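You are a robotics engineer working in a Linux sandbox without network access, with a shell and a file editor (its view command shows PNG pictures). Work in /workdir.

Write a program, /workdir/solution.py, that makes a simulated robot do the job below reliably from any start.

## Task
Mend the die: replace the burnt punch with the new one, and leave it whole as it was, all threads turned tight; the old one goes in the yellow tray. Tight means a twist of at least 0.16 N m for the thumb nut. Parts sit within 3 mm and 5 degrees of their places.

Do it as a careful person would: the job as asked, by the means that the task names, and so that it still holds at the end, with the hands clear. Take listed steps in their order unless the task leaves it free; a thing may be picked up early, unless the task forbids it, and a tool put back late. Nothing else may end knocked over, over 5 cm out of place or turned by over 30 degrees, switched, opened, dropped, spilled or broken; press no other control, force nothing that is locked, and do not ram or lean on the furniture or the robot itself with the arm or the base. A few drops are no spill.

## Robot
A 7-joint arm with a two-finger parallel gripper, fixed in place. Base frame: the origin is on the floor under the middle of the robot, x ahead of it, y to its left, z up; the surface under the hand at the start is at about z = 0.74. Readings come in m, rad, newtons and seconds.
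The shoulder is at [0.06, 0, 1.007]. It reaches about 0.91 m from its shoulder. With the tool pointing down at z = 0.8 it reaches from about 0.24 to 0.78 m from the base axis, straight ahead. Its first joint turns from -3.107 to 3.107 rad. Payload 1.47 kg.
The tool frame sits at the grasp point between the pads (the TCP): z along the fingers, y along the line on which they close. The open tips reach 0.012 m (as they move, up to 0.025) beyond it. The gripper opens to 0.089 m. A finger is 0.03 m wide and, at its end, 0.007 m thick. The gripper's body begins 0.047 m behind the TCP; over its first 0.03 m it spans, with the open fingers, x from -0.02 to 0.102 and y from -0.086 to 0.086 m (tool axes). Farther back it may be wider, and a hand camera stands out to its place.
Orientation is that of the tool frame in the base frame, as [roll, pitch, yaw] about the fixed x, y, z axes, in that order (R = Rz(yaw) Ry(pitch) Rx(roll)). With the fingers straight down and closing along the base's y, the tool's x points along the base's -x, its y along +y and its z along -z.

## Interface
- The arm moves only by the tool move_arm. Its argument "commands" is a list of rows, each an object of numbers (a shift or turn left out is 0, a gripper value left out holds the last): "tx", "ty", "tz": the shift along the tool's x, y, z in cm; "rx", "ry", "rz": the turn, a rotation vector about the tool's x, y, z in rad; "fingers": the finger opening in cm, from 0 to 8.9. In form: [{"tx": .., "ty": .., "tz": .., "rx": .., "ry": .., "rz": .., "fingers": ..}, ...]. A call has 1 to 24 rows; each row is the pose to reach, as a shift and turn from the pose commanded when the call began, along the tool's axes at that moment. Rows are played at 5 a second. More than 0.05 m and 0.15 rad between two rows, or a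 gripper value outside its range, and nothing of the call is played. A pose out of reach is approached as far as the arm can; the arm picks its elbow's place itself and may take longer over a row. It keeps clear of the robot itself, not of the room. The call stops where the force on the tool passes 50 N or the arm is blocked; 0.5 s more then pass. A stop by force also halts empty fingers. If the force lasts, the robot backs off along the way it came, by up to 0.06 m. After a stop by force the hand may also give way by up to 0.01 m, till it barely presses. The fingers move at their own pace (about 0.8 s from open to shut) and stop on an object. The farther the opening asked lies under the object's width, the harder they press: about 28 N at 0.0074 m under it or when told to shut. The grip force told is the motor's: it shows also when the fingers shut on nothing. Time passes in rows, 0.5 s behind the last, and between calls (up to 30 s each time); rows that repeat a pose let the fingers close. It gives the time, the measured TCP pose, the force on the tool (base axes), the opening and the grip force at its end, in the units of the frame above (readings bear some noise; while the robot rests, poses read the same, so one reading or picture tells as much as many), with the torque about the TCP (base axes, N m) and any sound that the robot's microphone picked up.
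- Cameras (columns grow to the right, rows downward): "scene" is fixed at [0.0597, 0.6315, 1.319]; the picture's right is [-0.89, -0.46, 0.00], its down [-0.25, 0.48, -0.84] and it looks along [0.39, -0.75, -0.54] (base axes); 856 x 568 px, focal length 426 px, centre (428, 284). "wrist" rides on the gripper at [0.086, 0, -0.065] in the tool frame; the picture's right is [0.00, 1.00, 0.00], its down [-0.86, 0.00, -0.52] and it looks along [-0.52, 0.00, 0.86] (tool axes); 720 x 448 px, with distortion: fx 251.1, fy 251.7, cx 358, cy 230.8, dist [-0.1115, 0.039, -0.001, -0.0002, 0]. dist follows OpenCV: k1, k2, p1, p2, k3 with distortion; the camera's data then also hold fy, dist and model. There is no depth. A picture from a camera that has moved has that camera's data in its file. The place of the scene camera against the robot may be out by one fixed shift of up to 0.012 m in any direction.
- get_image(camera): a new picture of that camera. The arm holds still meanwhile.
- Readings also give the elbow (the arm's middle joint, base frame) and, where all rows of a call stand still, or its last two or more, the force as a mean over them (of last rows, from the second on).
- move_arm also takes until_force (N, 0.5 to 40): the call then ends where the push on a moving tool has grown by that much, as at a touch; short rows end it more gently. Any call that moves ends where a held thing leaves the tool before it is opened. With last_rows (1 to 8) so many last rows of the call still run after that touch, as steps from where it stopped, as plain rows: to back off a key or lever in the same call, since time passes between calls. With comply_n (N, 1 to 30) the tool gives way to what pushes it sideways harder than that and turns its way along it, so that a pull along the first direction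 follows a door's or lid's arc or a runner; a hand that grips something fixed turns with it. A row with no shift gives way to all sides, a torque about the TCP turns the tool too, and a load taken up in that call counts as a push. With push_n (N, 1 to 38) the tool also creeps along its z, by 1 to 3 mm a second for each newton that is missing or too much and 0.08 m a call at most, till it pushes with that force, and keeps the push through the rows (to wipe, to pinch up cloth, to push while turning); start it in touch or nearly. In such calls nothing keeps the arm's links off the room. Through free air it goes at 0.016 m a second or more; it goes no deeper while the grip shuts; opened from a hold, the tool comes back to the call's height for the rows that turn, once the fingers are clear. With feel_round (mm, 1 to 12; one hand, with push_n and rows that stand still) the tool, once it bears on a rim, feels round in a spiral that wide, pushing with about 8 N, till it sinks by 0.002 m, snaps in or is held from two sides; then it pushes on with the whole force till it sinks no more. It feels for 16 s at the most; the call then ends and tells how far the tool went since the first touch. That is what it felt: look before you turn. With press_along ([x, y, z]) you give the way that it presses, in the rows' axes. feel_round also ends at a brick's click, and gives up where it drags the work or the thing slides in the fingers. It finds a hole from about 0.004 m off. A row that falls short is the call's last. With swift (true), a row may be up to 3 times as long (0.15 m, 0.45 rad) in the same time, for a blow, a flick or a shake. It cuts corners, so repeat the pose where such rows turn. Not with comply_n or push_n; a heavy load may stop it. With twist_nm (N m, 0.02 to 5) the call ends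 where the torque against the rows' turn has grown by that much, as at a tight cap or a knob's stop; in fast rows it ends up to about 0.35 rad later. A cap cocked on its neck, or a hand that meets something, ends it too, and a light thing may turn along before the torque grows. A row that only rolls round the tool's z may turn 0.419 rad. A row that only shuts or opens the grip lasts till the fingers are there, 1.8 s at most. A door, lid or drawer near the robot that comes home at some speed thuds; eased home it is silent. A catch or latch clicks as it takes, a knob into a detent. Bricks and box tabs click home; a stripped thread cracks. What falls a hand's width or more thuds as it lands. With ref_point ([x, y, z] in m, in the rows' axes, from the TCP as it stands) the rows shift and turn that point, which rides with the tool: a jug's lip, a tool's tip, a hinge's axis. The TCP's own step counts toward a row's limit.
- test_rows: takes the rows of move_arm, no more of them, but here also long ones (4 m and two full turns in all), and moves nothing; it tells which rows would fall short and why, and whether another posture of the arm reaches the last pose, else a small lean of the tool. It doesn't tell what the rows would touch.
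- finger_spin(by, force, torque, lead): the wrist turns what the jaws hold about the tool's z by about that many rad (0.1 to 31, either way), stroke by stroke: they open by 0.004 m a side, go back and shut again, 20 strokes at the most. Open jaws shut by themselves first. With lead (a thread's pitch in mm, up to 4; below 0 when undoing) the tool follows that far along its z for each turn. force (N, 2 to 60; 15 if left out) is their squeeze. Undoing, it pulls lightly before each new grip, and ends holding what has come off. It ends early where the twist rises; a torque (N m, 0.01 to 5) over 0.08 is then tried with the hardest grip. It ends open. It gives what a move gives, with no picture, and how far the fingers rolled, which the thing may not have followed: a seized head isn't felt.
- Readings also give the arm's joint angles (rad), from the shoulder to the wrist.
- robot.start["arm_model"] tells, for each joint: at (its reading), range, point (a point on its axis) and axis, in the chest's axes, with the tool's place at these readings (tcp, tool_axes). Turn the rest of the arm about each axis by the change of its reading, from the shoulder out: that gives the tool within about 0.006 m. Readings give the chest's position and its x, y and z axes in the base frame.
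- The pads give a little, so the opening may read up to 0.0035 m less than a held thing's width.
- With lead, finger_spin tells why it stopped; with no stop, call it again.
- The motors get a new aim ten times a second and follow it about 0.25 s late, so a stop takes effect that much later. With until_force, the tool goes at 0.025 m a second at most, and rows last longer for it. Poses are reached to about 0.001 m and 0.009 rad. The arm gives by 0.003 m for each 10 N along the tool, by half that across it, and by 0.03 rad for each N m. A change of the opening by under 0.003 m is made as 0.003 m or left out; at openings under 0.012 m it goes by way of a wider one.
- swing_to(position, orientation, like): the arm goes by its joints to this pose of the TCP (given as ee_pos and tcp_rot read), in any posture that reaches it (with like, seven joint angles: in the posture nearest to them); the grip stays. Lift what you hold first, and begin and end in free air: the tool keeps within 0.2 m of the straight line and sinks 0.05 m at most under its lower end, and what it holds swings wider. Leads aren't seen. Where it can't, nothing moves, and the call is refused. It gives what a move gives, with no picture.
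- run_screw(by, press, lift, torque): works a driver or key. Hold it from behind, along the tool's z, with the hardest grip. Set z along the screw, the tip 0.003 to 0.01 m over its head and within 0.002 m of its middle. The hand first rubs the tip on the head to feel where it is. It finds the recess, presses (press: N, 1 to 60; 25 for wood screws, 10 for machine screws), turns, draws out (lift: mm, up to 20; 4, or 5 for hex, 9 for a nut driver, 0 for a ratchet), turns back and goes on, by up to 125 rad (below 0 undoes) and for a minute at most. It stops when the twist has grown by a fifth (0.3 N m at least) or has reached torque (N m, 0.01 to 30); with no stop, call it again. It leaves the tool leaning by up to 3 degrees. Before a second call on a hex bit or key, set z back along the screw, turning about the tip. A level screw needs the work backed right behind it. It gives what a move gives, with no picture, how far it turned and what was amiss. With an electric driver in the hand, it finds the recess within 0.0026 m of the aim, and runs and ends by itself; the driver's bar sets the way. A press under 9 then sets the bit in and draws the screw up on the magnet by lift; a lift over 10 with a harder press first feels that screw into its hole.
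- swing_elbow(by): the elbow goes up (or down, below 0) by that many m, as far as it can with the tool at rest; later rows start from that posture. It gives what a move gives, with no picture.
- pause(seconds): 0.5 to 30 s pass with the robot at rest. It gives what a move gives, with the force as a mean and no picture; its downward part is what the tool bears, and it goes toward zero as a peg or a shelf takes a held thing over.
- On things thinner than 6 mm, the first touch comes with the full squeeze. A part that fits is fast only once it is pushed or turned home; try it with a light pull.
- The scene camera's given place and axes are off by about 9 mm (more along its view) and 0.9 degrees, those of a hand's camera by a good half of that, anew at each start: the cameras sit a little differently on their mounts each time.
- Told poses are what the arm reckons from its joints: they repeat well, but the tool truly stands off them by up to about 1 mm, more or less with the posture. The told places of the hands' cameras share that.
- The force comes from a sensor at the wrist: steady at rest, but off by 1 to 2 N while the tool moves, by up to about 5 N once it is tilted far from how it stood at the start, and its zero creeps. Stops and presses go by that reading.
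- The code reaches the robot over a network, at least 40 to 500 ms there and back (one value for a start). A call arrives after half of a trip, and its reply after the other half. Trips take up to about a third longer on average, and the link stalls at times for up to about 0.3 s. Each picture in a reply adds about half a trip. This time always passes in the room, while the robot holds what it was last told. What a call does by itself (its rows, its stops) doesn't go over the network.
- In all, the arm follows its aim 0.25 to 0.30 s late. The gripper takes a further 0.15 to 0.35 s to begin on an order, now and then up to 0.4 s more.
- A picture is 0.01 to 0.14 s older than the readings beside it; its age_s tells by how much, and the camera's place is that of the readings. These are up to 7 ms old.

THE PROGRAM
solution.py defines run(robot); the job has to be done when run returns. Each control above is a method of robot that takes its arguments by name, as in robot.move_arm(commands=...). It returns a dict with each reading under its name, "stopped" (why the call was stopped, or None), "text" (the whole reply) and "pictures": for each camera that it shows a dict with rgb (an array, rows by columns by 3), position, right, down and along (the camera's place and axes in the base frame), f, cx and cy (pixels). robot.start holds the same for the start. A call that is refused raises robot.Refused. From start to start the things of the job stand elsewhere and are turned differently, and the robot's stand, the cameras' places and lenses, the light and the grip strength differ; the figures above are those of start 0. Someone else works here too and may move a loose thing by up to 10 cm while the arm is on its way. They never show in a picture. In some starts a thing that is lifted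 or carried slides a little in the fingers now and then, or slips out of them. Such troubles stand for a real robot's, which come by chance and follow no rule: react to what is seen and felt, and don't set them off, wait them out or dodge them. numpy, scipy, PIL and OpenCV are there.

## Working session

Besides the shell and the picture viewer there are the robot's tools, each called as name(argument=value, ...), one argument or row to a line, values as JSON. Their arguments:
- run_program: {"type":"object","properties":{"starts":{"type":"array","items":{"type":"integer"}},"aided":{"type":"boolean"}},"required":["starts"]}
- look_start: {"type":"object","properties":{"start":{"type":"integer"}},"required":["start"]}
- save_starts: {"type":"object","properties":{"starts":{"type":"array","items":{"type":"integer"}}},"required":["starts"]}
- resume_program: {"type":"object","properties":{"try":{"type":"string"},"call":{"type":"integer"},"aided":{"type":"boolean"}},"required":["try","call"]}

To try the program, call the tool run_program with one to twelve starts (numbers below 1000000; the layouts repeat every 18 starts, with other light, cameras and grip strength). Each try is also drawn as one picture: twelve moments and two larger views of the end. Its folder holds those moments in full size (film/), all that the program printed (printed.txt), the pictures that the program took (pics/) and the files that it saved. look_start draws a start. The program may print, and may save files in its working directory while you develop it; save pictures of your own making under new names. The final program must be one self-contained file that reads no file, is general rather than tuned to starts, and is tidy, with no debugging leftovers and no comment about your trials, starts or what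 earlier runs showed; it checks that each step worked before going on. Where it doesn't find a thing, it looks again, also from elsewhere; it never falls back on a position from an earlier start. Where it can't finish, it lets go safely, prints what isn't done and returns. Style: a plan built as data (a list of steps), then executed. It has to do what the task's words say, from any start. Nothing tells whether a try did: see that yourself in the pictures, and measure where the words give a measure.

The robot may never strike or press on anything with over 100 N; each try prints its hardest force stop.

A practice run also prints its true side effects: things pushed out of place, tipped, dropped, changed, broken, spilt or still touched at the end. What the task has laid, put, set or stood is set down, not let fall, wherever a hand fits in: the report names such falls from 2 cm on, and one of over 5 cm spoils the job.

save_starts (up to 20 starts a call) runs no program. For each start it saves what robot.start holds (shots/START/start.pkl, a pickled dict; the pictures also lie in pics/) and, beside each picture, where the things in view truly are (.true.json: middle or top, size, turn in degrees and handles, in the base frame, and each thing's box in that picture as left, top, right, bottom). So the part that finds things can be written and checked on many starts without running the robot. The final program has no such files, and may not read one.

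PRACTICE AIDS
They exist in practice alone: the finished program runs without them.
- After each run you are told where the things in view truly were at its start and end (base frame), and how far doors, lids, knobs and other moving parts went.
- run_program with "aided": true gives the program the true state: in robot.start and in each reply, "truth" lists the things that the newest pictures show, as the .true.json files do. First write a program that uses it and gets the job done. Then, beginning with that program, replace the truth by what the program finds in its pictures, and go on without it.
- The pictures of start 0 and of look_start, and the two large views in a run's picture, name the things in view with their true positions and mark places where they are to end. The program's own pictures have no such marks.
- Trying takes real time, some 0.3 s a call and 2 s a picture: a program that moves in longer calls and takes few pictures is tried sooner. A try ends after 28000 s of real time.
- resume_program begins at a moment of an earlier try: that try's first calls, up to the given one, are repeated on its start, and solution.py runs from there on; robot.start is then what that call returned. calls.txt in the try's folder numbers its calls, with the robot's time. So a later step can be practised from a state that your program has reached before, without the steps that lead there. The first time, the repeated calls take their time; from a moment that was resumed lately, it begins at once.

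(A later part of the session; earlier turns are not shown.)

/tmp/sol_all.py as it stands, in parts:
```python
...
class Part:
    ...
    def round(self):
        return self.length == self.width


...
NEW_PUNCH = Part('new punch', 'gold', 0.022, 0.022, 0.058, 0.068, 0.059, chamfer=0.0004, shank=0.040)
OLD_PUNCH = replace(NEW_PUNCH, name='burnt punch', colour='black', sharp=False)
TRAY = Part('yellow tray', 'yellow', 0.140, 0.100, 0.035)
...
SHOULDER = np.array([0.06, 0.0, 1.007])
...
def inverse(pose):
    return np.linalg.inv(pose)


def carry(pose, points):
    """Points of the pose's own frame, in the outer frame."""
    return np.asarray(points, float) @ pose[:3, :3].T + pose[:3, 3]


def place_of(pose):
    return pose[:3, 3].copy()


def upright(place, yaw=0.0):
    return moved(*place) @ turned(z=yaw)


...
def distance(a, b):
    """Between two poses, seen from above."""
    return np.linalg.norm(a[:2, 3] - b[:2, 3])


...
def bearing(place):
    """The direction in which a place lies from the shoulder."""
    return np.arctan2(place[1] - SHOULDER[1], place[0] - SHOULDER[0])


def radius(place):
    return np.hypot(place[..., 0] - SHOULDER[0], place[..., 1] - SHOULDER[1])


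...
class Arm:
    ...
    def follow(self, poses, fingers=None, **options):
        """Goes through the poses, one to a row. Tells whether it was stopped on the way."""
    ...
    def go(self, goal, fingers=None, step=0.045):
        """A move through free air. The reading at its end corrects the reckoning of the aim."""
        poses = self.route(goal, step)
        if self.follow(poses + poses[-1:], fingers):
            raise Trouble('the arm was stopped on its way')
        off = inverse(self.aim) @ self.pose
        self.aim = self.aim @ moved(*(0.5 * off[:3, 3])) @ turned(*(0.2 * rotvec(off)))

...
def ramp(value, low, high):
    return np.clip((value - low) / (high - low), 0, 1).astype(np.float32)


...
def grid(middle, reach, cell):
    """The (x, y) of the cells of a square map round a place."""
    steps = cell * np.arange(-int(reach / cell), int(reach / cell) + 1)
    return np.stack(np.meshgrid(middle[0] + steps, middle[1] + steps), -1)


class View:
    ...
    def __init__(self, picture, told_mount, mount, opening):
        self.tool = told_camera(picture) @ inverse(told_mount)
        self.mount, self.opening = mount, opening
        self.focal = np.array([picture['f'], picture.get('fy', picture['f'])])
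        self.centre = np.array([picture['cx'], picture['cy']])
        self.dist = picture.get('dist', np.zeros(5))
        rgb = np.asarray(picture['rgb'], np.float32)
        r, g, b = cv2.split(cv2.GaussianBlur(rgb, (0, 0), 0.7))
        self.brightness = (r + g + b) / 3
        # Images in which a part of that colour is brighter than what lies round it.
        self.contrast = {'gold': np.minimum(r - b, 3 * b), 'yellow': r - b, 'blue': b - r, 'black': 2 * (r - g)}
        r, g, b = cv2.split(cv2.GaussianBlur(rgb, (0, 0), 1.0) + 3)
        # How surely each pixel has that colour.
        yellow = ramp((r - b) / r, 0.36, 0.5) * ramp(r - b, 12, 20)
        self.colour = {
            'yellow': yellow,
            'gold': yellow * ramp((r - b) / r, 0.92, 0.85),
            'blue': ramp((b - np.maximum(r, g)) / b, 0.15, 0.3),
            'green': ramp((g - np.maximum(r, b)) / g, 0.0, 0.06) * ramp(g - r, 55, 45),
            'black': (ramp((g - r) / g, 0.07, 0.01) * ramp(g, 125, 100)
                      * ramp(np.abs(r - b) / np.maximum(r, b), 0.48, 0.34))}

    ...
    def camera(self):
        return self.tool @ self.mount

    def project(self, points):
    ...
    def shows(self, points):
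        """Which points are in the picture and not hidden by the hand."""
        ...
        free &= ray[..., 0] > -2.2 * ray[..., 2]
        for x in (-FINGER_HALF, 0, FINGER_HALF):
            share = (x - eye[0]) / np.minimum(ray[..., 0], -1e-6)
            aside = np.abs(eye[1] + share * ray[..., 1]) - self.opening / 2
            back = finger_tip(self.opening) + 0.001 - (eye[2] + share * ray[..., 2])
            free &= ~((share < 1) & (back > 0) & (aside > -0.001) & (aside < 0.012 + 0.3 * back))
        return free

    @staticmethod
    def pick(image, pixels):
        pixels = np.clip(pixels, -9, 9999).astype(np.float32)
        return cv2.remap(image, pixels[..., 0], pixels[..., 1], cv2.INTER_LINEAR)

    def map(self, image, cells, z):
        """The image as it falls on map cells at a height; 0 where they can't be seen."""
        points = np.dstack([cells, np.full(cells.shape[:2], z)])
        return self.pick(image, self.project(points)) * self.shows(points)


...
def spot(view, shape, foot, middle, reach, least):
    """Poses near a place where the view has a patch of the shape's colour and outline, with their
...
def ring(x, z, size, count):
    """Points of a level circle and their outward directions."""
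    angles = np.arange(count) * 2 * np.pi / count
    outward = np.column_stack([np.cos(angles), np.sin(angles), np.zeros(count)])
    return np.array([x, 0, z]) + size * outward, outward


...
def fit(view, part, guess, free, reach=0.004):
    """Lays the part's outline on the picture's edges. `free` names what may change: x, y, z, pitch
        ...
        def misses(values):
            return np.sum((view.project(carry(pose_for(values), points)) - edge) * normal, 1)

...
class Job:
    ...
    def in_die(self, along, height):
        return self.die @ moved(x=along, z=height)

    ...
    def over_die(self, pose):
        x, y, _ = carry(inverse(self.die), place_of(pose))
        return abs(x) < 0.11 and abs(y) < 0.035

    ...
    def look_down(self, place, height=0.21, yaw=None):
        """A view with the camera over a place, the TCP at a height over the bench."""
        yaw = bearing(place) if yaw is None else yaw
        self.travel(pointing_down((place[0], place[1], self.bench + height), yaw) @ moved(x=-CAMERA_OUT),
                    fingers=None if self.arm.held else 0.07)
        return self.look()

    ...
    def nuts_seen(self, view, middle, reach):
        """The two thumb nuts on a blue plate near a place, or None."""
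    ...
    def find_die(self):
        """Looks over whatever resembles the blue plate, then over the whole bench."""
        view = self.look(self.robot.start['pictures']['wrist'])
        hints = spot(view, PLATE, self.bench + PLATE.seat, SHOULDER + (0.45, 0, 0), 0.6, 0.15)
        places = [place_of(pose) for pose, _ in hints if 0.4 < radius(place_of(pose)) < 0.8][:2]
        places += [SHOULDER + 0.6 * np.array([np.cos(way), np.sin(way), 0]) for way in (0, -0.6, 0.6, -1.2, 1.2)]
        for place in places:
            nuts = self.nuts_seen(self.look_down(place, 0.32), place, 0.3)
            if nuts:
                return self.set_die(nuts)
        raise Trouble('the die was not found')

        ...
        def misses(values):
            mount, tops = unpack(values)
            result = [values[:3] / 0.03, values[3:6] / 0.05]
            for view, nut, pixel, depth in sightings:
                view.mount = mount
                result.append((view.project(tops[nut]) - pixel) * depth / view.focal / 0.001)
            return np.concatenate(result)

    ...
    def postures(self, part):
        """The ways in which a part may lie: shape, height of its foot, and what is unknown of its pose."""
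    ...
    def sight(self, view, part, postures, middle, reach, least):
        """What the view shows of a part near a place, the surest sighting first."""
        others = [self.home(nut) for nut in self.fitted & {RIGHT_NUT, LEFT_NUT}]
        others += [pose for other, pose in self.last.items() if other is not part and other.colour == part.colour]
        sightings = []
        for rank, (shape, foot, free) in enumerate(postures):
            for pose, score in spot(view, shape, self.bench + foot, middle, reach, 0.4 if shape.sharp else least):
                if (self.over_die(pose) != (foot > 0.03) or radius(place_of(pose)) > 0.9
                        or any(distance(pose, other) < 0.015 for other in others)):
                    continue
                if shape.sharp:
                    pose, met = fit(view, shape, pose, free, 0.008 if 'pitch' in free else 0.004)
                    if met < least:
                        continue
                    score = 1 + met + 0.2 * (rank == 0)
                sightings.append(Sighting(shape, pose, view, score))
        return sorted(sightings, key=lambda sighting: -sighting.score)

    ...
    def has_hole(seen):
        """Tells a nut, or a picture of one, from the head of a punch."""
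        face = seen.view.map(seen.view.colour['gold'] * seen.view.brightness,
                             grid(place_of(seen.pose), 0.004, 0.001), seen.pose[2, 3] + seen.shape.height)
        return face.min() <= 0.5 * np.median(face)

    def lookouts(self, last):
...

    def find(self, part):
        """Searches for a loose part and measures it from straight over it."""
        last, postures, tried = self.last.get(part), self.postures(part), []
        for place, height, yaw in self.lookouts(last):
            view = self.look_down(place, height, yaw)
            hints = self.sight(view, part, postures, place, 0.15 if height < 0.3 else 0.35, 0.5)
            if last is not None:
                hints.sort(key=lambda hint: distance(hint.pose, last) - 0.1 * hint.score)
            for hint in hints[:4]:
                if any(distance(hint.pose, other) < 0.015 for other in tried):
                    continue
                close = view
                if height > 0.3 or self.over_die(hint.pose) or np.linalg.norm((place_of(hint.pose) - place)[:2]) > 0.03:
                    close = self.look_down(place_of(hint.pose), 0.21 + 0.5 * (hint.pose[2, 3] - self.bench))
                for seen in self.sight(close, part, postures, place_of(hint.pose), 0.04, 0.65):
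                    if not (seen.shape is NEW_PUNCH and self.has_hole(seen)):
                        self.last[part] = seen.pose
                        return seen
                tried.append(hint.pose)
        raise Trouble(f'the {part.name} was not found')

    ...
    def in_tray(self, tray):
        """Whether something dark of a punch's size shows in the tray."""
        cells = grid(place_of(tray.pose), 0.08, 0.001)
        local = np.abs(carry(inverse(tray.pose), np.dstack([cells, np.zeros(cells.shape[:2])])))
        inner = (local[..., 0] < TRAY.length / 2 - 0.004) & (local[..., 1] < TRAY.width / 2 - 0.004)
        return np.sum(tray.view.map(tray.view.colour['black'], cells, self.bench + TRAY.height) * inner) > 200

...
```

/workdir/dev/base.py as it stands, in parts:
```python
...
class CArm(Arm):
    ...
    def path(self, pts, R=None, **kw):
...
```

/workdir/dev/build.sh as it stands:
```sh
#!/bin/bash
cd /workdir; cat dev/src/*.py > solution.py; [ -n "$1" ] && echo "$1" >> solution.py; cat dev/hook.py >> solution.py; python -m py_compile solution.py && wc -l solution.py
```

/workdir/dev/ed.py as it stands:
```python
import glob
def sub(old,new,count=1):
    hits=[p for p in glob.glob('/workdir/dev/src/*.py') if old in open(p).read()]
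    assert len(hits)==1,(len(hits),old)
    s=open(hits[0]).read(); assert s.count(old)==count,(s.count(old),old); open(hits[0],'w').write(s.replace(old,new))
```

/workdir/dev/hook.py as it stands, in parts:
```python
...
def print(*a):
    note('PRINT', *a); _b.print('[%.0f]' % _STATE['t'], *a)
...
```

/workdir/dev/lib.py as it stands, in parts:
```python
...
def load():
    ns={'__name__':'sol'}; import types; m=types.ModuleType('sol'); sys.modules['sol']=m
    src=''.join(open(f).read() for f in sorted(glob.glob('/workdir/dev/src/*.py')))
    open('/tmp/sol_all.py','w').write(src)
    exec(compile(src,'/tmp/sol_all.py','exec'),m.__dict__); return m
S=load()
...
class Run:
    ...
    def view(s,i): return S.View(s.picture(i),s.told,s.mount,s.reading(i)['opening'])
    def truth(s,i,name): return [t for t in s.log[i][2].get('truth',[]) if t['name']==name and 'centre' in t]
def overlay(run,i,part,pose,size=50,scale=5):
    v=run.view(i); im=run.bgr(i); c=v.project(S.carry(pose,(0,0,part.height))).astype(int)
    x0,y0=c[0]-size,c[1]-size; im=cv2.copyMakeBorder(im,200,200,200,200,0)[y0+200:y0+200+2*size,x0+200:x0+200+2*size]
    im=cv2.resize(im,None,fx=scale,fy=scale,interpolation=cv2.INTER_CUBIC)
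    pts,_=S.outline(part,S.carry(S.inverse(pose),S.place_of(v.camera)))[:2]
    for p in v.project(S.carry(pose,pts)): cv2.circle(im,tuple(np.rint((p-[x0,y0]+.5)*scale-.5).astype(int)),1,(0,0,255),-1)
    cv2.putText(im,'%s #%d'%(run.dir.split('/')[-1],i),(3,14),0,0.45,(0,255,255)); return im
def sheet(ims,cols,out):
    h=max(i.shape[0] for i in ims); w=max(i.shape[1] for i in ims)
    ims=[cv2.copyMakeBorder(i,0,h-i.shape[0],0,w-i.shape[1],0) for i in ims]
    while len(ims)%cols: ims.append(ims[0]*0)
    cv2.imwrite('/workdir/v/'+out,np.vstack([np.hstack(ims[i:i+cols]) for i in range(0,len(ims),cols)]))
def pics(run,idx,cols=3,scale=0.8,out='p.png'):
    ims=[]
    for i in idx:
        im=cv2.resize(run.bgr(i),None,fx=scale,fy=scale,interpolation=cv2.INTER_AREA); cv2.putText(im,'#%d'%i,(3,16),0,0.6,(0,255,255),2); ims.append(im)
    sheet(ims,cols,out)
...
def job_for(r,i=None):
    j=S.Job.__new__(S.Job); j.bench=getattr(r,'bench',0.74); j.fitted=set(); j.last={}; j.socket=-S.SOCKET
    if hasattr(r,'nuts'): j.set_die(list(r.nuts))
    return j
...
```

```bash
cd /workdir/dev; python - <<'E'
import pickle,numpy as np
np.set_printoptions(precision=2,suppress=True,linewidth=200)
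rows=pickle.load(open('/tmp/cols.pkl','rb'))
import itertools
for n in ('burnt punch','silver punch','black backing bar'):
    print(n)
    for run,g in itertools.groupby([r for r in rows if r[2]==n],key=lambda r:r[0]):
        g=list(g)
        if n=='burnt punch': g=[x for x in g if x[3]<0.82 or (x[4][2]<x[4][0] and x[4][0]>15)]
        elif n=='black backing bar': g=[x for x in g if x[3]<0.8]
        else: g=[x for x in g if x[4][2]<1.2*x[4][0]]
        if g: print('  ',run,[tuple(x[4].astype(int).tolist()) for x in g[::max(1,len(g)//7)]][:8])
E
```

```text
burnt punch
   016_start0 [(111, 86, 30), (36, 32, 28), (27, 24, 21), (60, 46, 38), (23, 17, 13), (22, 18, 14), (17, 10, 8)]
   016_start1 [(33, 29, 25), (17, 13, 11), (64, 45, 36), (16, 11, 8)]
   016_start12 [(20, 17, 15), (43, 32, 26), (54, 42, 34), (20, 16, 13), (47, 35, 26), (45, 33, 26), (56, 42, 32), (51, 39, 30)]
   016_start15 [(28, 26, 22), (21, 20, 16), (51, 42, 32), (15, 11, 9), (17, 13, 10), (22, 16, 13)]
   016_start17 [(35, 29, 25), (34, 26, 26), (25, 22, 20), (56, 41, 32), (65, 48, 41), (23, 14, 11), (20, 15, 10), (20, 15, 11)]
   016_start5 [(54, 45, 41), (36, 30, 27), (59, 40, 32), (24, 15, 11), (23, 16, 13)]
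   016_start6 [(33, 26, 23), (20, 16, 13), (68, 49, 40), (70, 51, 42), (24, 17, 13), (30, 22, 16), (58, 40, 31)]
   017_start1 [(35, 31, 26), (55, 39, 31), (51, 38, 28), (57, 42, 33), (62, 46, 36), (58, 42, 32), (60, 44, 35), (65, 48, 39)]
   017_start15 [(34, 31, 25), (40, 30, 21), (57, 42, 34), (59, 46, 37), (41, 31, 23), (59, 47, 37), (63, 49, 40), (59, 46, 34)]
   017_start2 [(38, 32, 27), (69, 52, 42), (49, 34, 28), (64, 47, 37), (56, 39, 32), (51, 36, 30), (56, 41, 33), (58, 41, 33)]
   017_start21 [(27, 22, 18), (43, 30, 22), (54, 38, 29), (54, 39, 29), (56, 41, 31), (54, 38, 29), (56, 39, 30), (55, 39, 29)]
   017_start22 [(42, 35, 29), (67, 47, 35), (66, 46, 33), (62, 45, 33), (64, 44, 32), (67, 44, 33), (55, 38, 29), (65, 44, 33)]
   017_start25 [(80, 61, 51), (77, 58, 48), (22, 16, 13), (48, 35, 28), (45, 33, 26), (62, 46, 37), (58, 42, 33), (52, 39, 30)]
   017_start27 [(96, 72, 24), (58, 44, 34), (48, 34, 27), (57, 40, 30), (48, 35, 26), (54, 39, 28), (45, 32, 24), (49, 36, 27)]
   017_start28 [(57, 52, 33), (52, 54, 26), (58, 54, 30), (134, 99, 37), (59, 52, 29), (141, 104, 39), (50, 49, 23), (59, 59, 34)]
   017_start29 [(32, 27, 22), (52, 39, 30), (56, 41, 31), (65, 49, 38), (65, 50, 38), (70, 53, 42), (68, 50, 40), (57, 42, 33)]
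   017_start31 [(124, 100, 34), (143, 115, 42), (143, 114, 40), (131, 107, 37), (132, 107, 39), (124, 101, 39)]
   017_start5 [(60, 52, 47), (22, 14, 11), (48, 32, 24), (68, 46, 36), (46, 31, 23), (56, 37, 29), (43, 30, 21), (54, 37, 28)]
silver punch
   016_start0 [(23, 21, 17), (25, 23, 19), (196, 192, 174), (166, 162, 147), (202, 199, 183)]
   016_start1 [(38, 32, 28), (47, 42, 35), (212, 198, 181), (160, 149, 133), (188, 176, 161), (254, 254, 245), (145, 133, 116), (252, 246, 229)]
   016_start12 [(60, 43, 7), (43, 48, 21), (21, 19, 16), (21, 19, 15), (171, 166, 151), (131, 127, 114), (133, 129, 115), (157, 154, 140)]
   016_start15 [(32, 30, 24), (39, 35, 31), (193, 187, 171), (154, 149, 132), (193, 190, 172), (204, 199, 180)]
   016_start17 [(64, 45, 11), (20, 15, 12), (24, 19, 15), (212, 195, 179), (182, 168, 154), (173, 158, 143), (189, 175, 159), (131, 115, 100)]
   016_start5 [(63, 44, 14), (26, 20, 17), (32, 26, 21), (215, 192, 174), (191, 171, 156), (174, 155, 140), (191, 169, 154), (133, 114, 101)]
   016_start6 [(70, 63, 52), (25, 20, 15), (31, 25, 21), (248, 228, 209), (195, 181, 166), (202, 186, 168), (254, 241, 220), (202, 185, 169)]
   017_start1 [(44, 51, 52), (213, 200, 181), (159, 148, 131), (149, 138, 123), (233, 223, 206), (227, 214, 196), (199, 186, 171), (215, 203, 186)]
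   017_start15 [(31, 28, 23), (167, 164, 149), (142, 138, 125), (167, 165, 151), (169, 165, 150), (164, 163, 146), (166, 162, 147)]
   017_start2 [(71, 48, 10), (119, 105, 94), (180, 165, 154), (207, 193, 181), (115, 105, 95), (122, 110, 100), (123, 110, 103), (141, 128, 117)]
   017_start21 [(76, 54, 26), (118, 106, 92), (123, 110, 95), (195, 179, 160), (117, 105, 90), (135, 122, 106), (209, 193, 173), (234, 226, 210)]
   017_start22 [(116, 79, 23), (193, 175, 157), (198, 180, 161), (244, 222, 198), (255, 249, 223), (255, 252, 243), (181, 159, 136), (175, 154, 133)]
   017_start25 [(249, 234, 217), (186, 170, 154), (191, 175, 158), (238, 225, 208), (209, 192, 172), (254, 254, 254), (254, 254, 242)]
   017_start27 [(63, 45, 12), (190, 176, 157), (211, 196, 176), (160, 147, 128), (178, 166, 148), (222, 209, 190), (246, 243, 232)]
   017_start28 [(57, 39, 6), (45, 38, 10), (79, 53, 10), (73, 50, 10), (58, 43, 10), (67, 47, 7), (50, 37, 6), (62, 42, 7)]
   017_start29 [(139, 107, 44), (181, 171, 155), (187, 176, 158), (255, 255, 255), (193, 181, 160), (160, 151, 136), (246, 237, 218), (158, 148, 129)]
   017_start5 [(63, 45, 14), (189, 169, 156), (198, 180, 164), (184, 166, 152), (232, 208, 191), (247, 227, 210), (244, 222, 202), (254, 234, 218)]
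black backing bar
   016_start0 [(34, 31, 28), (45, 41, 35), (42, 38, 33), (42, 39, 34)]
   016_start1 [(26, 24, 21), (52, 46, 39), (49, 44, 39), (55, 48, 41), (53, 47, 40), (65, 57, 49), (30, 26, 23), (25, 22, 19)]
   016_start12 [(19, 18, 14), (34, 33, 27), (48, 42, 37), (57, 51, 44), (64, 59, 51), (59, 53, 44)]
   016_start15 [(31, 29, 24), (47, 44, 37), (49, 48, 42), (50, 47, 41), (33, 30, 23)]
   016_start17 [(33, 27, 24), (37, 32, 27), (40, 36, 32), (53, 46, 40), (42, 37, 33), (42, 35, 30), (42, 35, 32), (67, 58, 51)]
   016_start5 [(37, 31, 28), (42, 34, 29), (59, 49, 45), (41, 33, 28), (40, 34, 28)]
   016_start6 [(34, 28, 24), (43, 37, 31), (41, 35, 29), (51, 43, 37), (56, 47, 41), (37, 31, 25), (36, 29, 23), (37, 29, 24)]
   017_start1 [(74, 66, 57), (57, 52, 47), (49, 43, 38), (54, 49, 43), (55, 49, 44), (53, 47, 41), (56, 51, 44), (61, 55, 48)]
   017_start15 [(86, 78, 67), (41, 37, 34), (70, 65, 56), (46, 42, 36), (44, 40, 36), (43, 42, 37), (45, 41, 37)]
   017_start2 [(78, 65, 59), (51, 45, 41), (48, 41, 36), (49, 45, 39), (50, 43, 39), (52, 44, 39), (55, 48, 44), (53, 45, 39)]
   017_start21 [(63, 53, 45), (41, 35, 29), (45, 38, 32), (49, 42, 36), (48, 41, 34), (57, 49, 40), (38, 33, 27), (49, 42, 36)]
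   017_start22 [(94, 79, 66), (65, 54, 45), (62, 53, 44), (52, 43, 34), (53, 44, 35), (66, 54, 43), (56, 46, 37), (64, 53, 44)]
   017_start25 [(62, 53, 46), (56, 48, 43), (50, 43, 38), (56, 49, 43), (56, 49, 43), (48, 40, 36), (55, 48, 43), (44, 38, 34)]
   017_start27 [(65, 57, 48), (54, 47, 39), (29, 23, 19), (47, 42, 35), (75, 65, 55), (76, 66, 56), (73, 63, 54)]
   017_start29 [(90, 80, 69), (45, 40, 34), (46, 40, 34), (87, 78, 68), (44, 39, 34), (83, 74, 64), (59, 52, 44), (71, 63, 54)]
   017_start5 [(74, 62, 53), (50, 43, 36), (46, 38, 34), (48, 39, 35), (50, 41, 35), (47, 38, 32), (49, 41, 36), (50, 42, 36)]
```

```bash
cd /workdir/dev; grep -n "PRINT\|==\|STOP" /workdir/runs/017_start25/notes.txt | tail -22 | cut -c1-170; python - <<'E'
from lib import *
r=Run('017_start25'); n=len(r.log); 
for i in range(n-7,n):
    nm,kw,k=r.log[i]
    if nm!='move_arm': print(i,nm); continue
    l=kw['commands'][-1]; print(i,len(kw['commands']),np.round([l[x] for x in('tx','ty','tz','rx','ry','rz')],2),k['ee_pos'],k['tcp_rot'],k['ft_force'],k['stopped'])
E
```

```text
1:[   0 #1] == find the die
2:[   9 #4] == feel its height
4:[  20 #7] == calibrate the camera
6:[  45 #24] == find the new punch
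17:[  88 #45] PRINT find the new punch: the new punch was not found
20:[  98 #49] == find the tray
24:[ 119 #57] == take off the right thumb nut
46:[ 240 #111] == take off the left thumb nut
68:[ 366 #167] == take off the top plate
77:[ 407 #187] == take off the backing bar
84:[ 440 #204] == find the burnt punch
85:[ 446 #207] == put the burnt punch in the tray
97:[ 483 #226] PRINT put the burnt punch in the tray: the burnt punch is not in the tray
110:[ 515 #238] PRINT put the burnt punch in the tray: the arm was stopped on its way
111:[ 517 #239] PRINT put the burnt punch in the tray: the arm was stopped on its way
121:[ 539 #248] PRINT put the burnt punch in the tray: the arm was stopped on its way
122:[ 541 #249] PRINT put the burnt punch in the tray: the arm was stopped on its way
132:[ 565 #258] PRINT put the burnt punch in the tray: the arm was stopped on its way
133:[ 565 #258] PRINT Not done: put the burnt punch in the tray; put the new punch in; put the backing bar back; put the top plate back; start the left thumb nut; turn th
134:[ 565 #258] == withdraw
135:[ 566 #259] PRINT withdraw: the arm was stopped on its way
254 4 [-3.21  1.38 -2.94 -0.   -0.    0.03] [0.5805, 0.1994, 0.9803] [3.138, 0.002, 0.37] [-0.1, -0.2, 0.0] None
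255 get_image
256 11 [12.05 -1.99  3.66 -0.09 -0.09 -0.94] [0.6863, 0.2624, 0.9436] [3.098, 0.119, 1.304] [-0.2, -0.2, 0.1] None
257 5 [ 1.12 -0.45  9.96  0.04 -0.03 -0.01] [0.6874, 0.2627, 0.8608] [3.131, 0.147, 1.304] [-6.1, -1.3, 22.7] None
258 4 [-1.21  0.09 -8.18 -0.04  0.03  0.01] [0.6868, 0.2612, 0.9255] [3.1, 0.117, 1.302] [-0.1, -0.3, 0.2] None
259 3 [-0.21  0.07 -1.79 -0.    0.    0.  ] [0.6871, 0.2615, 0.9438] [3.1, 0.117, 1.302] [-0.2, -0.2, 0.0] None
260 5 [ -1.36   0.5  -11.59  -0.13   0.1    0.02] [0.6864, 0.2617, 1.0604] [2.967, 0.009, 1.295] [0.0, -0.1, 0.1] None
```

```bash
cd /workdir/dev; python - <<'E'
from ed import sub
sub("""OLD_PUNCH = replace(NEW_PUNCH, name='burnt punch', colour='black', sharp=False)""",
    """OLD_PUNCH = replace(NEW_PUNCH, name='burnt punch', colour='brown', sharp=False)""")
sub("""        self.contrast = {'gold': np.minimum(r - b, 3 * b), 'yellow': r - b, 'blue': b - r, 'black': 2 * (r - g)}
""","""        self.contrast = {'gold': np.minimum(r - b, 3 * b) + 0.3 * r, 'yellow': r - b, 'blue': b - r,
                         'black': 2 * (r - g)}
""")
sub("""        yellow = ramp((r - b) / r, 0.36, 0.5) * ramp(r - b, 12, 20)
        self.colour = {
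            'yellow': yellow,
            'gold': yellow * ramp((r - b) / r, 0.92, 0.85),
""","""        warmth = (r - b) / r
        yellow = ramp(warmth, 0.36, 0.5) * ramp(r - b, 12, 20)
        glare = ramp(g, 190, 210) * ramp(r - g, 20, 12) * ramp(g - b, 10, 25)
        self.colour = {
            'yellow': yellow,
            'gold': np.maximum(yellow * ramp(warmth, 0.92, 0.85), glare),
            'brown': ramp((r - g) / r, 0.13, 0.2) * ramp(r, 125, 100) * ramp(warmth, 0.68, 0.55),
""")
sub("""        face = seen.view.map(seen.view.colour['gold'] * seen.view.brightness,
                             grid(place_of(seen.pose), 0.004, 0.001), seen.pose[2, 3] + seen.shape.height)
        return face.min() <= 0.5 * np.median(face)
""","""        face = seen.view.map(seen.view.brightness, grid(place_of(seen.pose), 0.005, 0.001),
                             seen.pose[2, 3] + seen.shape.height)
        return np.ptp(face) > 0.3 * np.median(face)
""")
sub("tray.view.colour['black']","tray.view.colour['brown']")
E
cat > t10.py <<'E'
# offline: gold detection in all logged pictures with truth
from lib import *
out=[]; holes=[]
for d in sorted(glob.glob('/workdir/runs/01[67]_*')):
    r=Run(os.path.basename(d))
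    if not hasattr(r,'nuts'): continue
    for i in r.pics[1:]:
        v=None
        for t in r.log[i][2].get('truth',[]):
            if 'centre' not in t or t['name'] not in ('thumb nut','new punch') or (t.get('tilt') or 0)>3: continue
            part=S.NUT if t['name']=='thumb nut' else S.NEW_PUNCH
            foot=np.array(t['centre'])-[0,0,part.height/2]
            if v is None: v=r.view(i)
            top=foot+[0,0,part.height]; ray=top-v.camera[:3,3]
            if np.linalg.norm(ray[:2])>0.5*abs(ray[2]) or abs(ray[2])>0.35 or abs(ray[2])<0.1: continue
            if not v.shows(top+S.ring(0,0,0.02,8)[0]).all(): continue
            f=S.spot(v,part,foot[2],foot,0.02,0.2)
            if not f: out.append((r.dir[-11:],i,part.name,0,0,9,9)); continue
            pose,met=S.fit(v,part,f[0][0],'x y')
            e=(pose[:3,3]-foot)*1000
            face=v.map(v.brightness,S.grid(pose[:3,3],0.005,0.001),top[2])
            out.append((r.dir[-11:],i,part.name,f[0][1],met,np.hypot(*e[:2]),np.ptp(face)/np.median(face)))
pickle.dump(out,open('/tmp/gold.pkl','wb'))
for n in ('thumb nut','new punch'):
    a=np.array([o[3:] for o in out if o[2]==n]); print(n,len(a))
    for k,l in enumerate(('score','met','err','hole')): print('  ',l,np.percentile(a[:,k],[0,2,10,50,90,98,100]))
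print([(o[0],o[1],o[2],*np.round(o[3:],2).tolist()) for o in out if o[3]<0.55 or o[4]<0.66])
E
time python t10.py
```

```text
thumb nut 280
   score [0.7819 0.8283 0.9106 0.9525 0.9842 0.9963 0.9998]
   met [0.3857 0.4823 0.6256 0.934  1.     1.     1.    ]
   err [0.0308 0.0784 0.1963 0.5564 0.8799 1.1412 1.4093]
   hole [0.676  0.7758 0.8937 1.1473 1.4034 1.656  2.4549]
new punch 124
   score [0.     0.8341 0.8951 0.9783 1.     1.     1.    ]
   met [0.     0.5879 0.9744 1.     1.     1.     1.    ]
   err [0.0473 0.1006 0.2042 0.5685 1.1778 1.4848 9.    ]
   hole [0.0193 0.0278 0.0428 0.0717 0.1584 0.2954 9.    ]
[('/016_start1', 186, 'thumb nut', 0.93, 0.51, 0.37, 1.13), ('016_start12', 242, 'new punch', 0.74, 0.52, 0.94, 0.13), ('016_start17', 231, 'new punch', 0.94, 0.48, 1.3, 0.08), ('/016_start6', 266, 'thumb nut', 0.92, 0.4, 0.86, 1.06), ('/016_start6', 372, 'new punch', 0, 0, 9, 9), ('/017_start1', 194, 'thumb nut', 0.92, 0.5, 0.64, 1.18), ('/017_start1', 211, 'thumb nut', 0.93, 0.48, 0.55, 1.16), ('/017_start1', 213, 'thumb nut', 0.91, 0.53, 0.34, 1.2), ('/017_start1', 215, 'thumb nut', 0.9, 0.53, 0.3, 1.23), ('/017_start1', 224, 'thumb nut', 0.92, 0.41, 0.68, 1.1), ('/017_start1', 228, 'thumb nut', 0.93, 0.49, 0.67, 1.14), ('/017_start1', 232, 'thumb nut', 0.93, 0.39, 0.74, 1.12), ('/017_start1', 240, 'thumb nut', 0.92, 0.45, 0.82, 1.14), ('017_start15', 190, 'thumb nut', 0.94, 0.52, 0.69, 1.21), ('017_start15', 207, 'thumb nut', 0.93, 0.61, 0.72, 1.26), ('017_start15', 209, 'thumb nut', 0.91, 0.63, 0.71, 1.25), ('017_start15', 211, 'thumb nut', 0.94, 0.63, 0.7, 1.22), ('017_start15', 225, 'thumb nut', 0.91, 0.55, 0.55, 1.27), ('017_start15', 239, 'thumb nut', 0.93, 0.64, 0.44, 1.25), ('017_start15', 251, 'thumb nut', 0.92, 0.66, 0.56, 1.23), ('017_start15',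 263, 'thumb nut', 0.93, 0.63, 0.58, 1.22), ('/017_start2', 96, 'thumb nut', 0.98, 0.66, 0.98, 1.1), ('017_start21', 191, 'thumb nut', 0.83, 0.59, 0.13, 1.24), ('017_start21', 208, 'thumb nut', 0.83, 0.57, 0.34, 1.17), ('017_start21', 210, 'thumb nut', 0.85, 0.54, 0.32, 1.17), ('017_start21', 212, 'thumb nut', 0.85, 0.59, 0.2, 1.22), ('017_start21', 231, 'thumb nut', 0.83, 0.6, 0.06, 1.22), ('017_start21', 241, 'thumb nut', 0.82, 0.6, 0.08, 1.22), ('017_start21', 251, 'thumb nut', 0.83, 0.6, 0.2, 1.21), ('017_start21', 261, 'thumb nut', 0.82, 0.63, 0.04, 1.21), ('017_start25', 3, 'thumb nut', 0.95, 0.49, 0.39, 1.12), ('017_start26', 3, 'thumb nut', 0.93, 0.56, 0.54, 0.9), ('017_start26', 45, 'thumb nut', 0.94, 0.63, 0.83, 1.14), ('017_start26', 49, 'thumb nut', 0.95, 0.65, 1.16, 1.19), ('017_start26', 130, 'thumb nut', 0.91, 0.54, 0.69, 1.08), ('017_start26', 156, 'thumb nut', 0.93, 0.49, 0.65, 1.1), ('017_start26', 160, 'thumb nut', 0.95, 0.58, 0.89, 1.15), ('017_start26', 184, 'thumb nut', 0.92, 0.46, 0.46, 1.05), ('017_start28', 127, 'thumb nut', 0.96, 0.65, 0.51, 1.11), ('017_start28', 152, 'thumb nut', 0.88, 0.65, 0.57, 1.22), ('/017_start5', 226, 'thumb nut', 0.78, 0.54, 0.33, 1.18), ('/017_start5', 241, 'thumb nut', 0.9, 0.61, 0.76, 1.14), ('/017_start5', 248, 'thumb nut', 0.85, 0.65, 0.84, 1.23)]
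real	1m8.241s
user	1m5.946s
sys	0m2.436s
```

```bash
cd /workdir/dev; cat > t11.py <<'E'
from lib import *
ims=[]
for n,i in (('017_start1',232),('017_start1',211),('017_start15',190),('017_start21',210),('017_start26',184),('016_start6',266),('017_start25',3),('017_start5',226)):
    r=Run(n); v=r.view(i)
    best=None
    for t in r.truth(i,'thumb nut'):
        foot=np.array(t['centre'])-[0,0,0.009]
        f=S.spot(v,S.NUT,foot[2],foot,0.02,0.2)
        if not f: continue
        pose,met=S.fit(v,S.NUT,f[0][0],'x y')
        if best is None or met<best[1]: best=(pose,met,foot)
    p3,m3=S.fit(v,S.NUT,best[0],'x y z')
    print(n,i,round(best[1],2),best[2],np.linalg.norm(best[2]-v.camera[:3,3]).round(3),'xyz',round(m3,2),((p3[:3,3]-best[2])*1000).round(1))
    ims.append(overlay(r,i,S.NUT,best[0],36,5))
sheet(ims,4,'p.png')
E
python t11.py
```

```text
017_start1 232 0.39 [0.546 0.211 0.74 ] 0.3 xyz 0.54 [ 4.3  2.7 11.2]
017_start1 211 0.48 [0.546 0.211 0.74 ] 0.301 xyz 0.56 [2.5 1.7 6.7]
017_start15 190 0.52 [ 0.669 -0.047  0.74 ] 0.309 xyz 0.63 [ 1.7 -2.1  5.8]
017_start21 210 0.54 [0.48 0.42 0.74] 0.308 xyz 0.53 [-1.2 -0.4 -2.5]
017_start26 184 0.46 [ 0.433 -0.43   0.882] 0.238 xyz 0.59 [ 0.8 -2.3  3.5]
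016_start6 266 0.4 [ 0.552 -0.113  0.74 ] 0.298 xyz 0.57 [ 1.9 -2.7 10.2]
017_start25 3 0.49 [0.66  0.052 0.882] 0.272 xyz 0.56 [0.1 3.3 5.2]
017_start5 226 0.54 [ 0.552 -0.114  0.74 ] 0.294 xyz 0.57 [ 1.5 -0.4  3.2]
```

View /workdir/v/p.png

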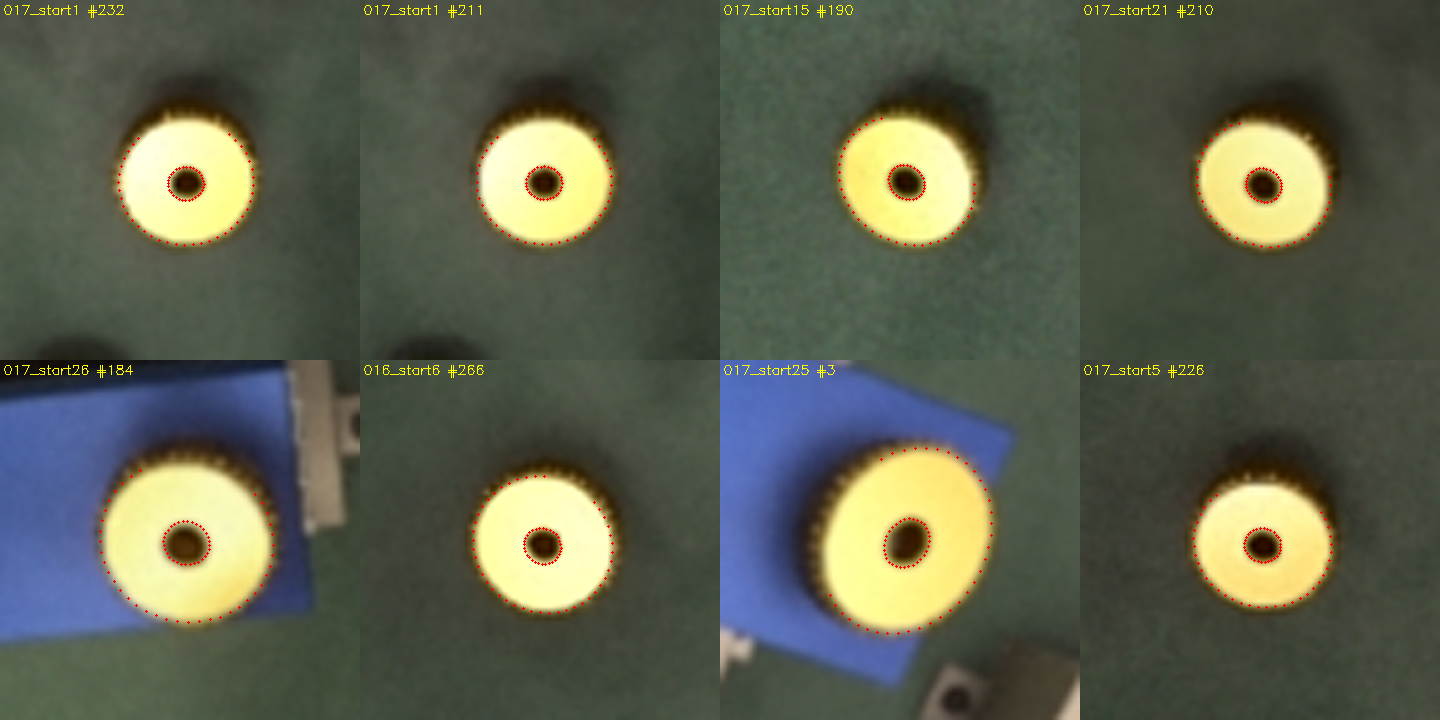

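```bash
cd /workdir/dev; python - <<'E'
from ed import sub
sub("""    met = clear & (np.abs(misses(values)) < np.maximum(0.8, 0.0006 * scale))
""","""    left = misses(values)
    bleed = np.clip(np.median(left), -1.2, 0)       # a glaring face looks larger than it is
    met = clear & (np.abs(left - bleed) < np.maximum(0.8, 0.0006 * scale))
""")
sub("return np.ptp(face) > 0.3 * np.median(face)","return np.ptp(face) > 0.45 * np.median(face)")
# guarded descents
sub("""    def go(self, goal, fingers=None, step=0.045):""","""    def go(self, goal, fingers=None, step=0.045, **options):""")
sub("""        if self.follow(poses + poses[-1:], fingers):""","""        if self.follow(poses + poses[-1:], fingers, **options):""")
sub("""        if goal[2, 3] < clear:
            arm.go(goal)
""","""        if goal[2, 3] < clear:
            arm.go(goal, step=0.02, until_force=10)
""")
E
time python t10.py
```

```text
thumb nut 280
   score [0.7819 0.8283 0.9106 0.9525 0.9842 0.9963 0.9998]
   met [0.5429 0.6598 0.7857 0.9625 1.     1.     1.    ]
   err [0.0308 0.0784 0.1963 0.5564 0.8799 1.1412 1.4093]
   hole [0.676  0.7758 0.8937 1.1473 1.4034 1.656  2.4549]
new punch 124
   score [0.     0.8341 0.8951 0.9783 1.     1.     1.    ]
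   met [0.     0.5879 0.9833 1.     1.     1.     1.    ]
   err [0.0473 0.1006 0.2042 0.5685 1.1778 1.4848 9.    ]
   hole [0.0193 0.0278 0.0428 0.0717 0.1584 0.2954 9.    ]
[('016_start12', 242, 'new punch', 0.74, 0.52, 0.94, 0.13), ('016_start17', 231, 'new punch', 0.94, 0.48, 1.3, 0.08), ('/016_start6', 266, 'thumb nut', 0.92, 0.64, 0.86, 1.06), ('/016_start6', 372, 'new punch', 0, 0, 9, 9), ('/017_start1', 224, 'thumb nut', 0.92, 0.66, 0.68, 1.1), ('/017_start1', 240, 'thumb nut', 0.92, 0.55, 0.82, 1.14), ('017_start21', 210, 'thumb nut', 0.85, 0.65, 0.32, 1.17), ('017_start26', 156, 'thumb nut', 0.93, 0.65, 0.65, 1.1), ('017_start26', 184, 'thumb nut', 0.92, 0.54, 0.46, 1.05)]
real	1m3.782s
user	1m1.611s
sys	0m2.330s
```

```bash
cd /workdir/dev; python - <<'E'
from lib import *
r=Run('017_start31'); print(r.pics[:12]); pics(r,r.pics[:6],3,0.7)
j=job_for(r); j.bench=0.74
v=r.view(0)
print([(p[:2,3].round(3),round(float(s),2)) for p,s in S.spot(v,S.PLATE,0.867,S.SHOULDER+(0.45,0,0),0.6,0.15)], r.truth(0,'blue top plate'))
for i in r.pics[1:7]:
    v=r.view(i); print(i, j.nuts_seen(v,v.camera[:3,3],0.3))
E
```

```text
[0, 3, 7, 9, 11, 13, 16, 21, 25, 27, 29, 31]
[(array([0.654, 0.288]), 0.63), (array([0.708, 0.144]), 0.31), (array([ 0.528, -0.096]), 0.24)] [{'name': 'blue top plate', 'centre': [0.66, 0.29, 0.874], 'size': [0.216, 0.048, 0.014], 'yaw': -90.0, 'tilt': 0, 'foot_top_z': [0.867, 0.881]}]
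3 [array([0.6647, 0.201 , 0.882 ]), array([0.6615, 0.3798, 0.882 ])]
7 [array([0.6628, 0.2036, 0.882 ]), array([0.6641, 0.3809, 0.882 ])]
9 None
11 None
13 None
16 None
```

View /workdir/v/p.png

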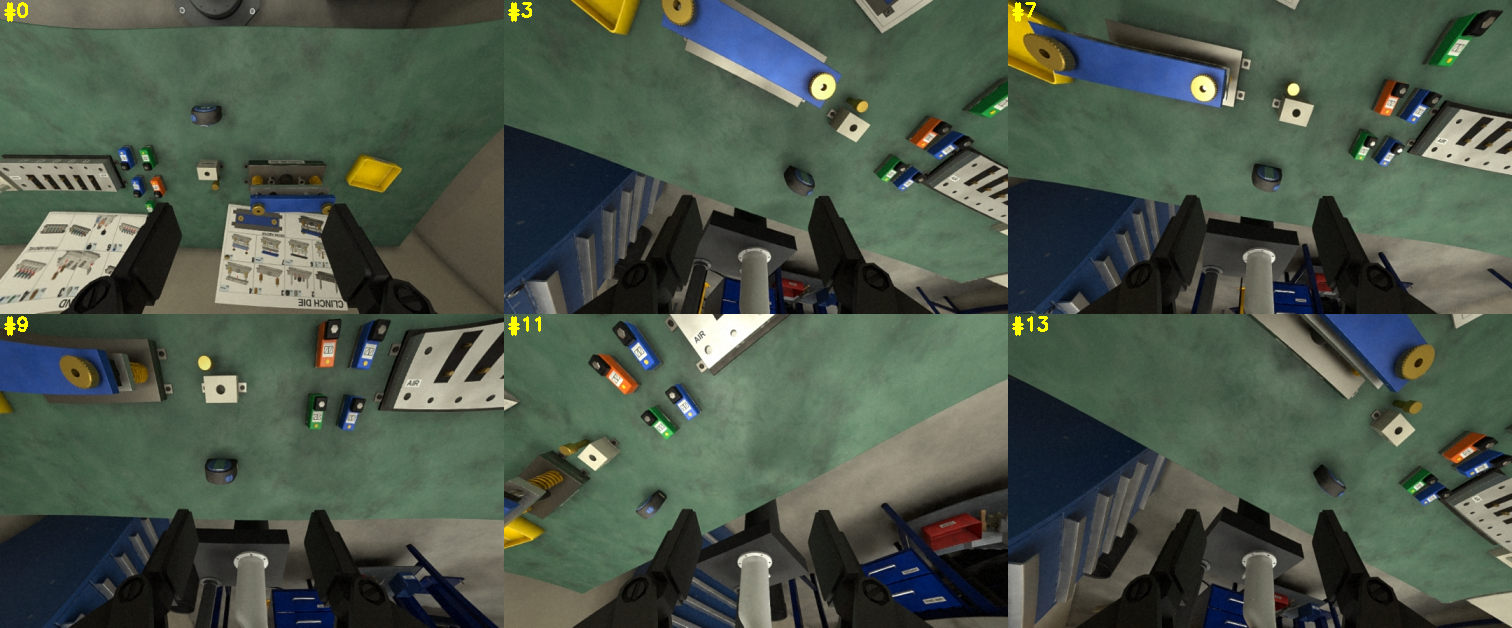

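```bash
cd /workdir/dev; python - <<'E'
from ed import sub
sub("""        places = [place_of(pose) for pose, _ in hints if 0.4 < radius(place_of(pose)) < 0.8][:2]
        places += [SHOULDER + 0.6 * np.array([np.cos(way), np.sin(way), 0]) for way in (0, -0.6, 0.6, -1.2, 1.2)]
        for place in places:
            nuts = self.nuts_seen(self.look_down(place, 0.32), place, 0.3)
""","""        ways = [bearing(place_of(pose)) for pose, _ in hints if 0.4 < radius(place_of(pose)) < 0.8][:2]
        for way in ways + [0, -0.4, -0.8, -1.2, 0.4, 0.8, 1.2]:
            place = SHOULDER + 0.68 * np.array([np.cos(way), np.sin(way), 0])
            nuts = self.nuts_seen(self.look_down(place, 0.33), place, 0.3)
""")
sub("""        others += [pose for other, pose in self.last.items() if other is not part and other.colour == part.colour]
        sightings = []
        for rank, (shape, foot, free) in enumerate(postures):
            for pose, score in spot(view, shape, self.bench + foot, middle, reach, 0.4 if shape.sharp else least):
                if (self.over_die(pose) != (foot > 0.03) or radius(place_of(pose)) > 0.9
                        or any(distance(pose, other) < 0.015 for other in others)):
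                    continue
                if shape.sharp:
""","""        others += [pose for other, pose in self.last.items() if other is not part and other.colour == part.colour]
        if self.socket and part.round:
            others.append(self.in_die(-self.socket, 0))
        sightings = []
        for rank, (shape, foot, free) in enumerate(postures):
            for pose, score in spot(view, shape, self.bench + foot, middle, reach, 0.4 if shape.sharp else least):
                if (self.over_die(pose) != (foot > 0.03) or radius(place_of(pose)) > 0.9
                        or any(distance(pose, other) < 0.015 for other in others)):
                    continue
                if not shape.sharp and foot == 0 and not self.on_bare_bench(view, pose):
                    continue
                if shape.sharp:
""")
sub("""    @staticmethod
    def has_hole(seen):""","""    def on_bare_bench(self, view, pose):
        \"\"\"Tells a small loose thing from a like patch on a larger one.\"\"\"
        around = carry(pose, ring(0, 0, 0.03, 24)[0])
        return np.mean(view.pick(view.colour['green'], view.project(around[None]))) > 0.45

    @staticmethod
    def has_hole(seen):""")
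sub("""    def find(self, part):
        \"\"\"Searches for a loose part and measures it from straight over it.\"\"\"
""","""    def measure(self, part, postures, hint):
        \"\"\"A close look at a hint: from straight over it, then from beside that. None if it is false.\"\"\"
        place = place_of(hint.pose)
        for aside in (0.0, 0.06):
            view = self.look_down(carry(upright(place, bearing(place)), (0, aside, 0)),
                                  0.21 + 0.5 * (place[2] - self.bench))
            for seen in self.sight(view, part, postures, place, 0.04, 0.65):
                if not (seen.shape is NEW_PUNCH and self.has_hole(seen)):
                    return seen
        return None

    def find(self, part):
        \"\"\"Searches for a loose part and measures it.\"\"\"
""")
sub("""                close = view
                if height > 0.3 or self.over_die(hint.pose) or np.linalg.norm((place_of(hint.pose) - place)[:2]) > 0.03:
                    close = self.look_down(place_of(hint.pose), 0.21 + 0.5 * (hint.pose[2, 3] - self.bench))
                for seen in self.sight(close, part, postures, place_of(hint.pose), 0.04, 0.65):
                    if not (seen.shape is NEW_PUNCH and self.has_hole(seen)):
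                        self.last[part] = seen.pose
                        return seen
                tried.append(hint.pose)
""","""                seen = self.measure(part, postures, hint)
                if seen is not None:
                    self.last[part] = seen.pose
                    return seen
                tried.append(hint.pose)
""")
E
cat > t12.py <<'E'
# offline: in_tray + false old punch sightings
from lib import *
for d in sorted(glob.glob('/workdir/runs/017_*')):
    r=Run(os.path.basename(d))
    if 'in_tray' not in r.txt: continue
    j=job_for(r); res=[]
    for m in re.finditer(r'#(\d+)\]\s+find yellow tray',r.txt):
        i=int(m.group(1))-1; v=r.view(i)
        s=j.sight(v,S.TRAY,[(S.TRAY,0.0,'x y yaw')],v.camera[:3,3],0.15,0.6)
        if not s: res.append((i,None)); continue
        tray=s[0]; cells=S.grid(S.place_of(tray.pose),0.08,0.001)
        local=np.abs(S.carry(S.inverse(tray.pose),np.dstack([cells,np.zeros(cells.shape[:2])])))
        inner=(local[...,0]<0.066)&(local[...,1]<0.046)
        res.append((i,int(np.sum(v.map(v.colour['brown'],cells,j.bench+0.035)*inner))))
    j.last={S.OLD_PUNCH:j.die}; fal=[]
    i0=int(re.search(r'#(\d+)\] == put the burnt',r.txt).group(1))
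    for i in [i for i in r.pics if i>i0+15][:14]:
        v=r.view(i)
        if v.opening<0.05: continue
        for s in j.sight(v,S.OLD_PUNCH,j.postures(S.OLD_PUNCH),v.camera[:3,3],0.35,0.5):
            fal.append((i,S.carry(S.inverse(j.die),s.pose[:3,3]).round(2).tolist(),s.shape.length,round(float(s.score),2)))
    print(r.dir[-7:],res[:4],len(fal),[f for f in fal if f[3]>0.6][:6])
E
time python t12.py
```

```text
Still running in the background as job /tmp/bash_jobs.1000/a8ead6cd6d70 (pid 3762).
```

```bash
cat /tmp/bash_jobs.1000/a8ead6cd6d70/stdout /tmp/bash_jobs.1000/a8ead6cd6d70/stderr | cut -c1-400; ps aux | grep t12 | head -2
```

```text
agent     3789  0.0  0.0   4320  2652 ?        S    05:18   0:00 grep t12
```

```bash
cat /tmp/bash_jobs.1000/a8ead6cd6d70/stdout /tmp/bash_jobs.1000/a8ead6cd6d70/stderr | cut -c1-400
```

```text
_start1 [(194, 28), (211, 410), (213, 423), (224, 408)] 0 []
start15 [(190, 63), (207, 496), (209, 539), (225, 525)] 0 []
_start2 [(190, 45), (207, 382), (209, 405), (233, 421)] 1 []
start21 [(191, 47), (208, 416), (210, 372), (231, 400)] 5 []
start22 [(190, 0), (207, 346), (209, 334), (215, 348)] 45 [(213, [-0.07, 0.0, 0.06], 0.022, 0.62), (217, [-0.07, -0.0, 0.06], 0.022, 0.61), (219, [0.09, -0.03, 0.1], 0.018, 0.62), (223, [0.07, -0.03, 0.1], 0.018, 0.7), (223, [0.01, -0.03, 0.1], 0.018, 0.65), (223, [-0.03, -0.03, 0.1], 0.018, 0.64)]
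start25 [(208, 10), (225, 410), (227, 429), (241, 384)] 1 []
start27 [(189, 83), (206, 401), (208, 376), (248, 415)] 4 []
start29 [(208, 28), (225, 409), (227, 406), (248, 386)] 2 []
_start5 [(201, 21), (218, 345), (220, 351), (239, 366)] 19 [(224, [0.05, 0.33, 0.0], 0.022, 0.67), (248, [-0.03, 0.36, 0.0], 0.022, 0.62)]

real	13m14.437s
user	12m39.829s
sys	0m34.974s
```

```bash
cd /workdir/dev; ./build.sh
```

```text
1263 solution.py
```

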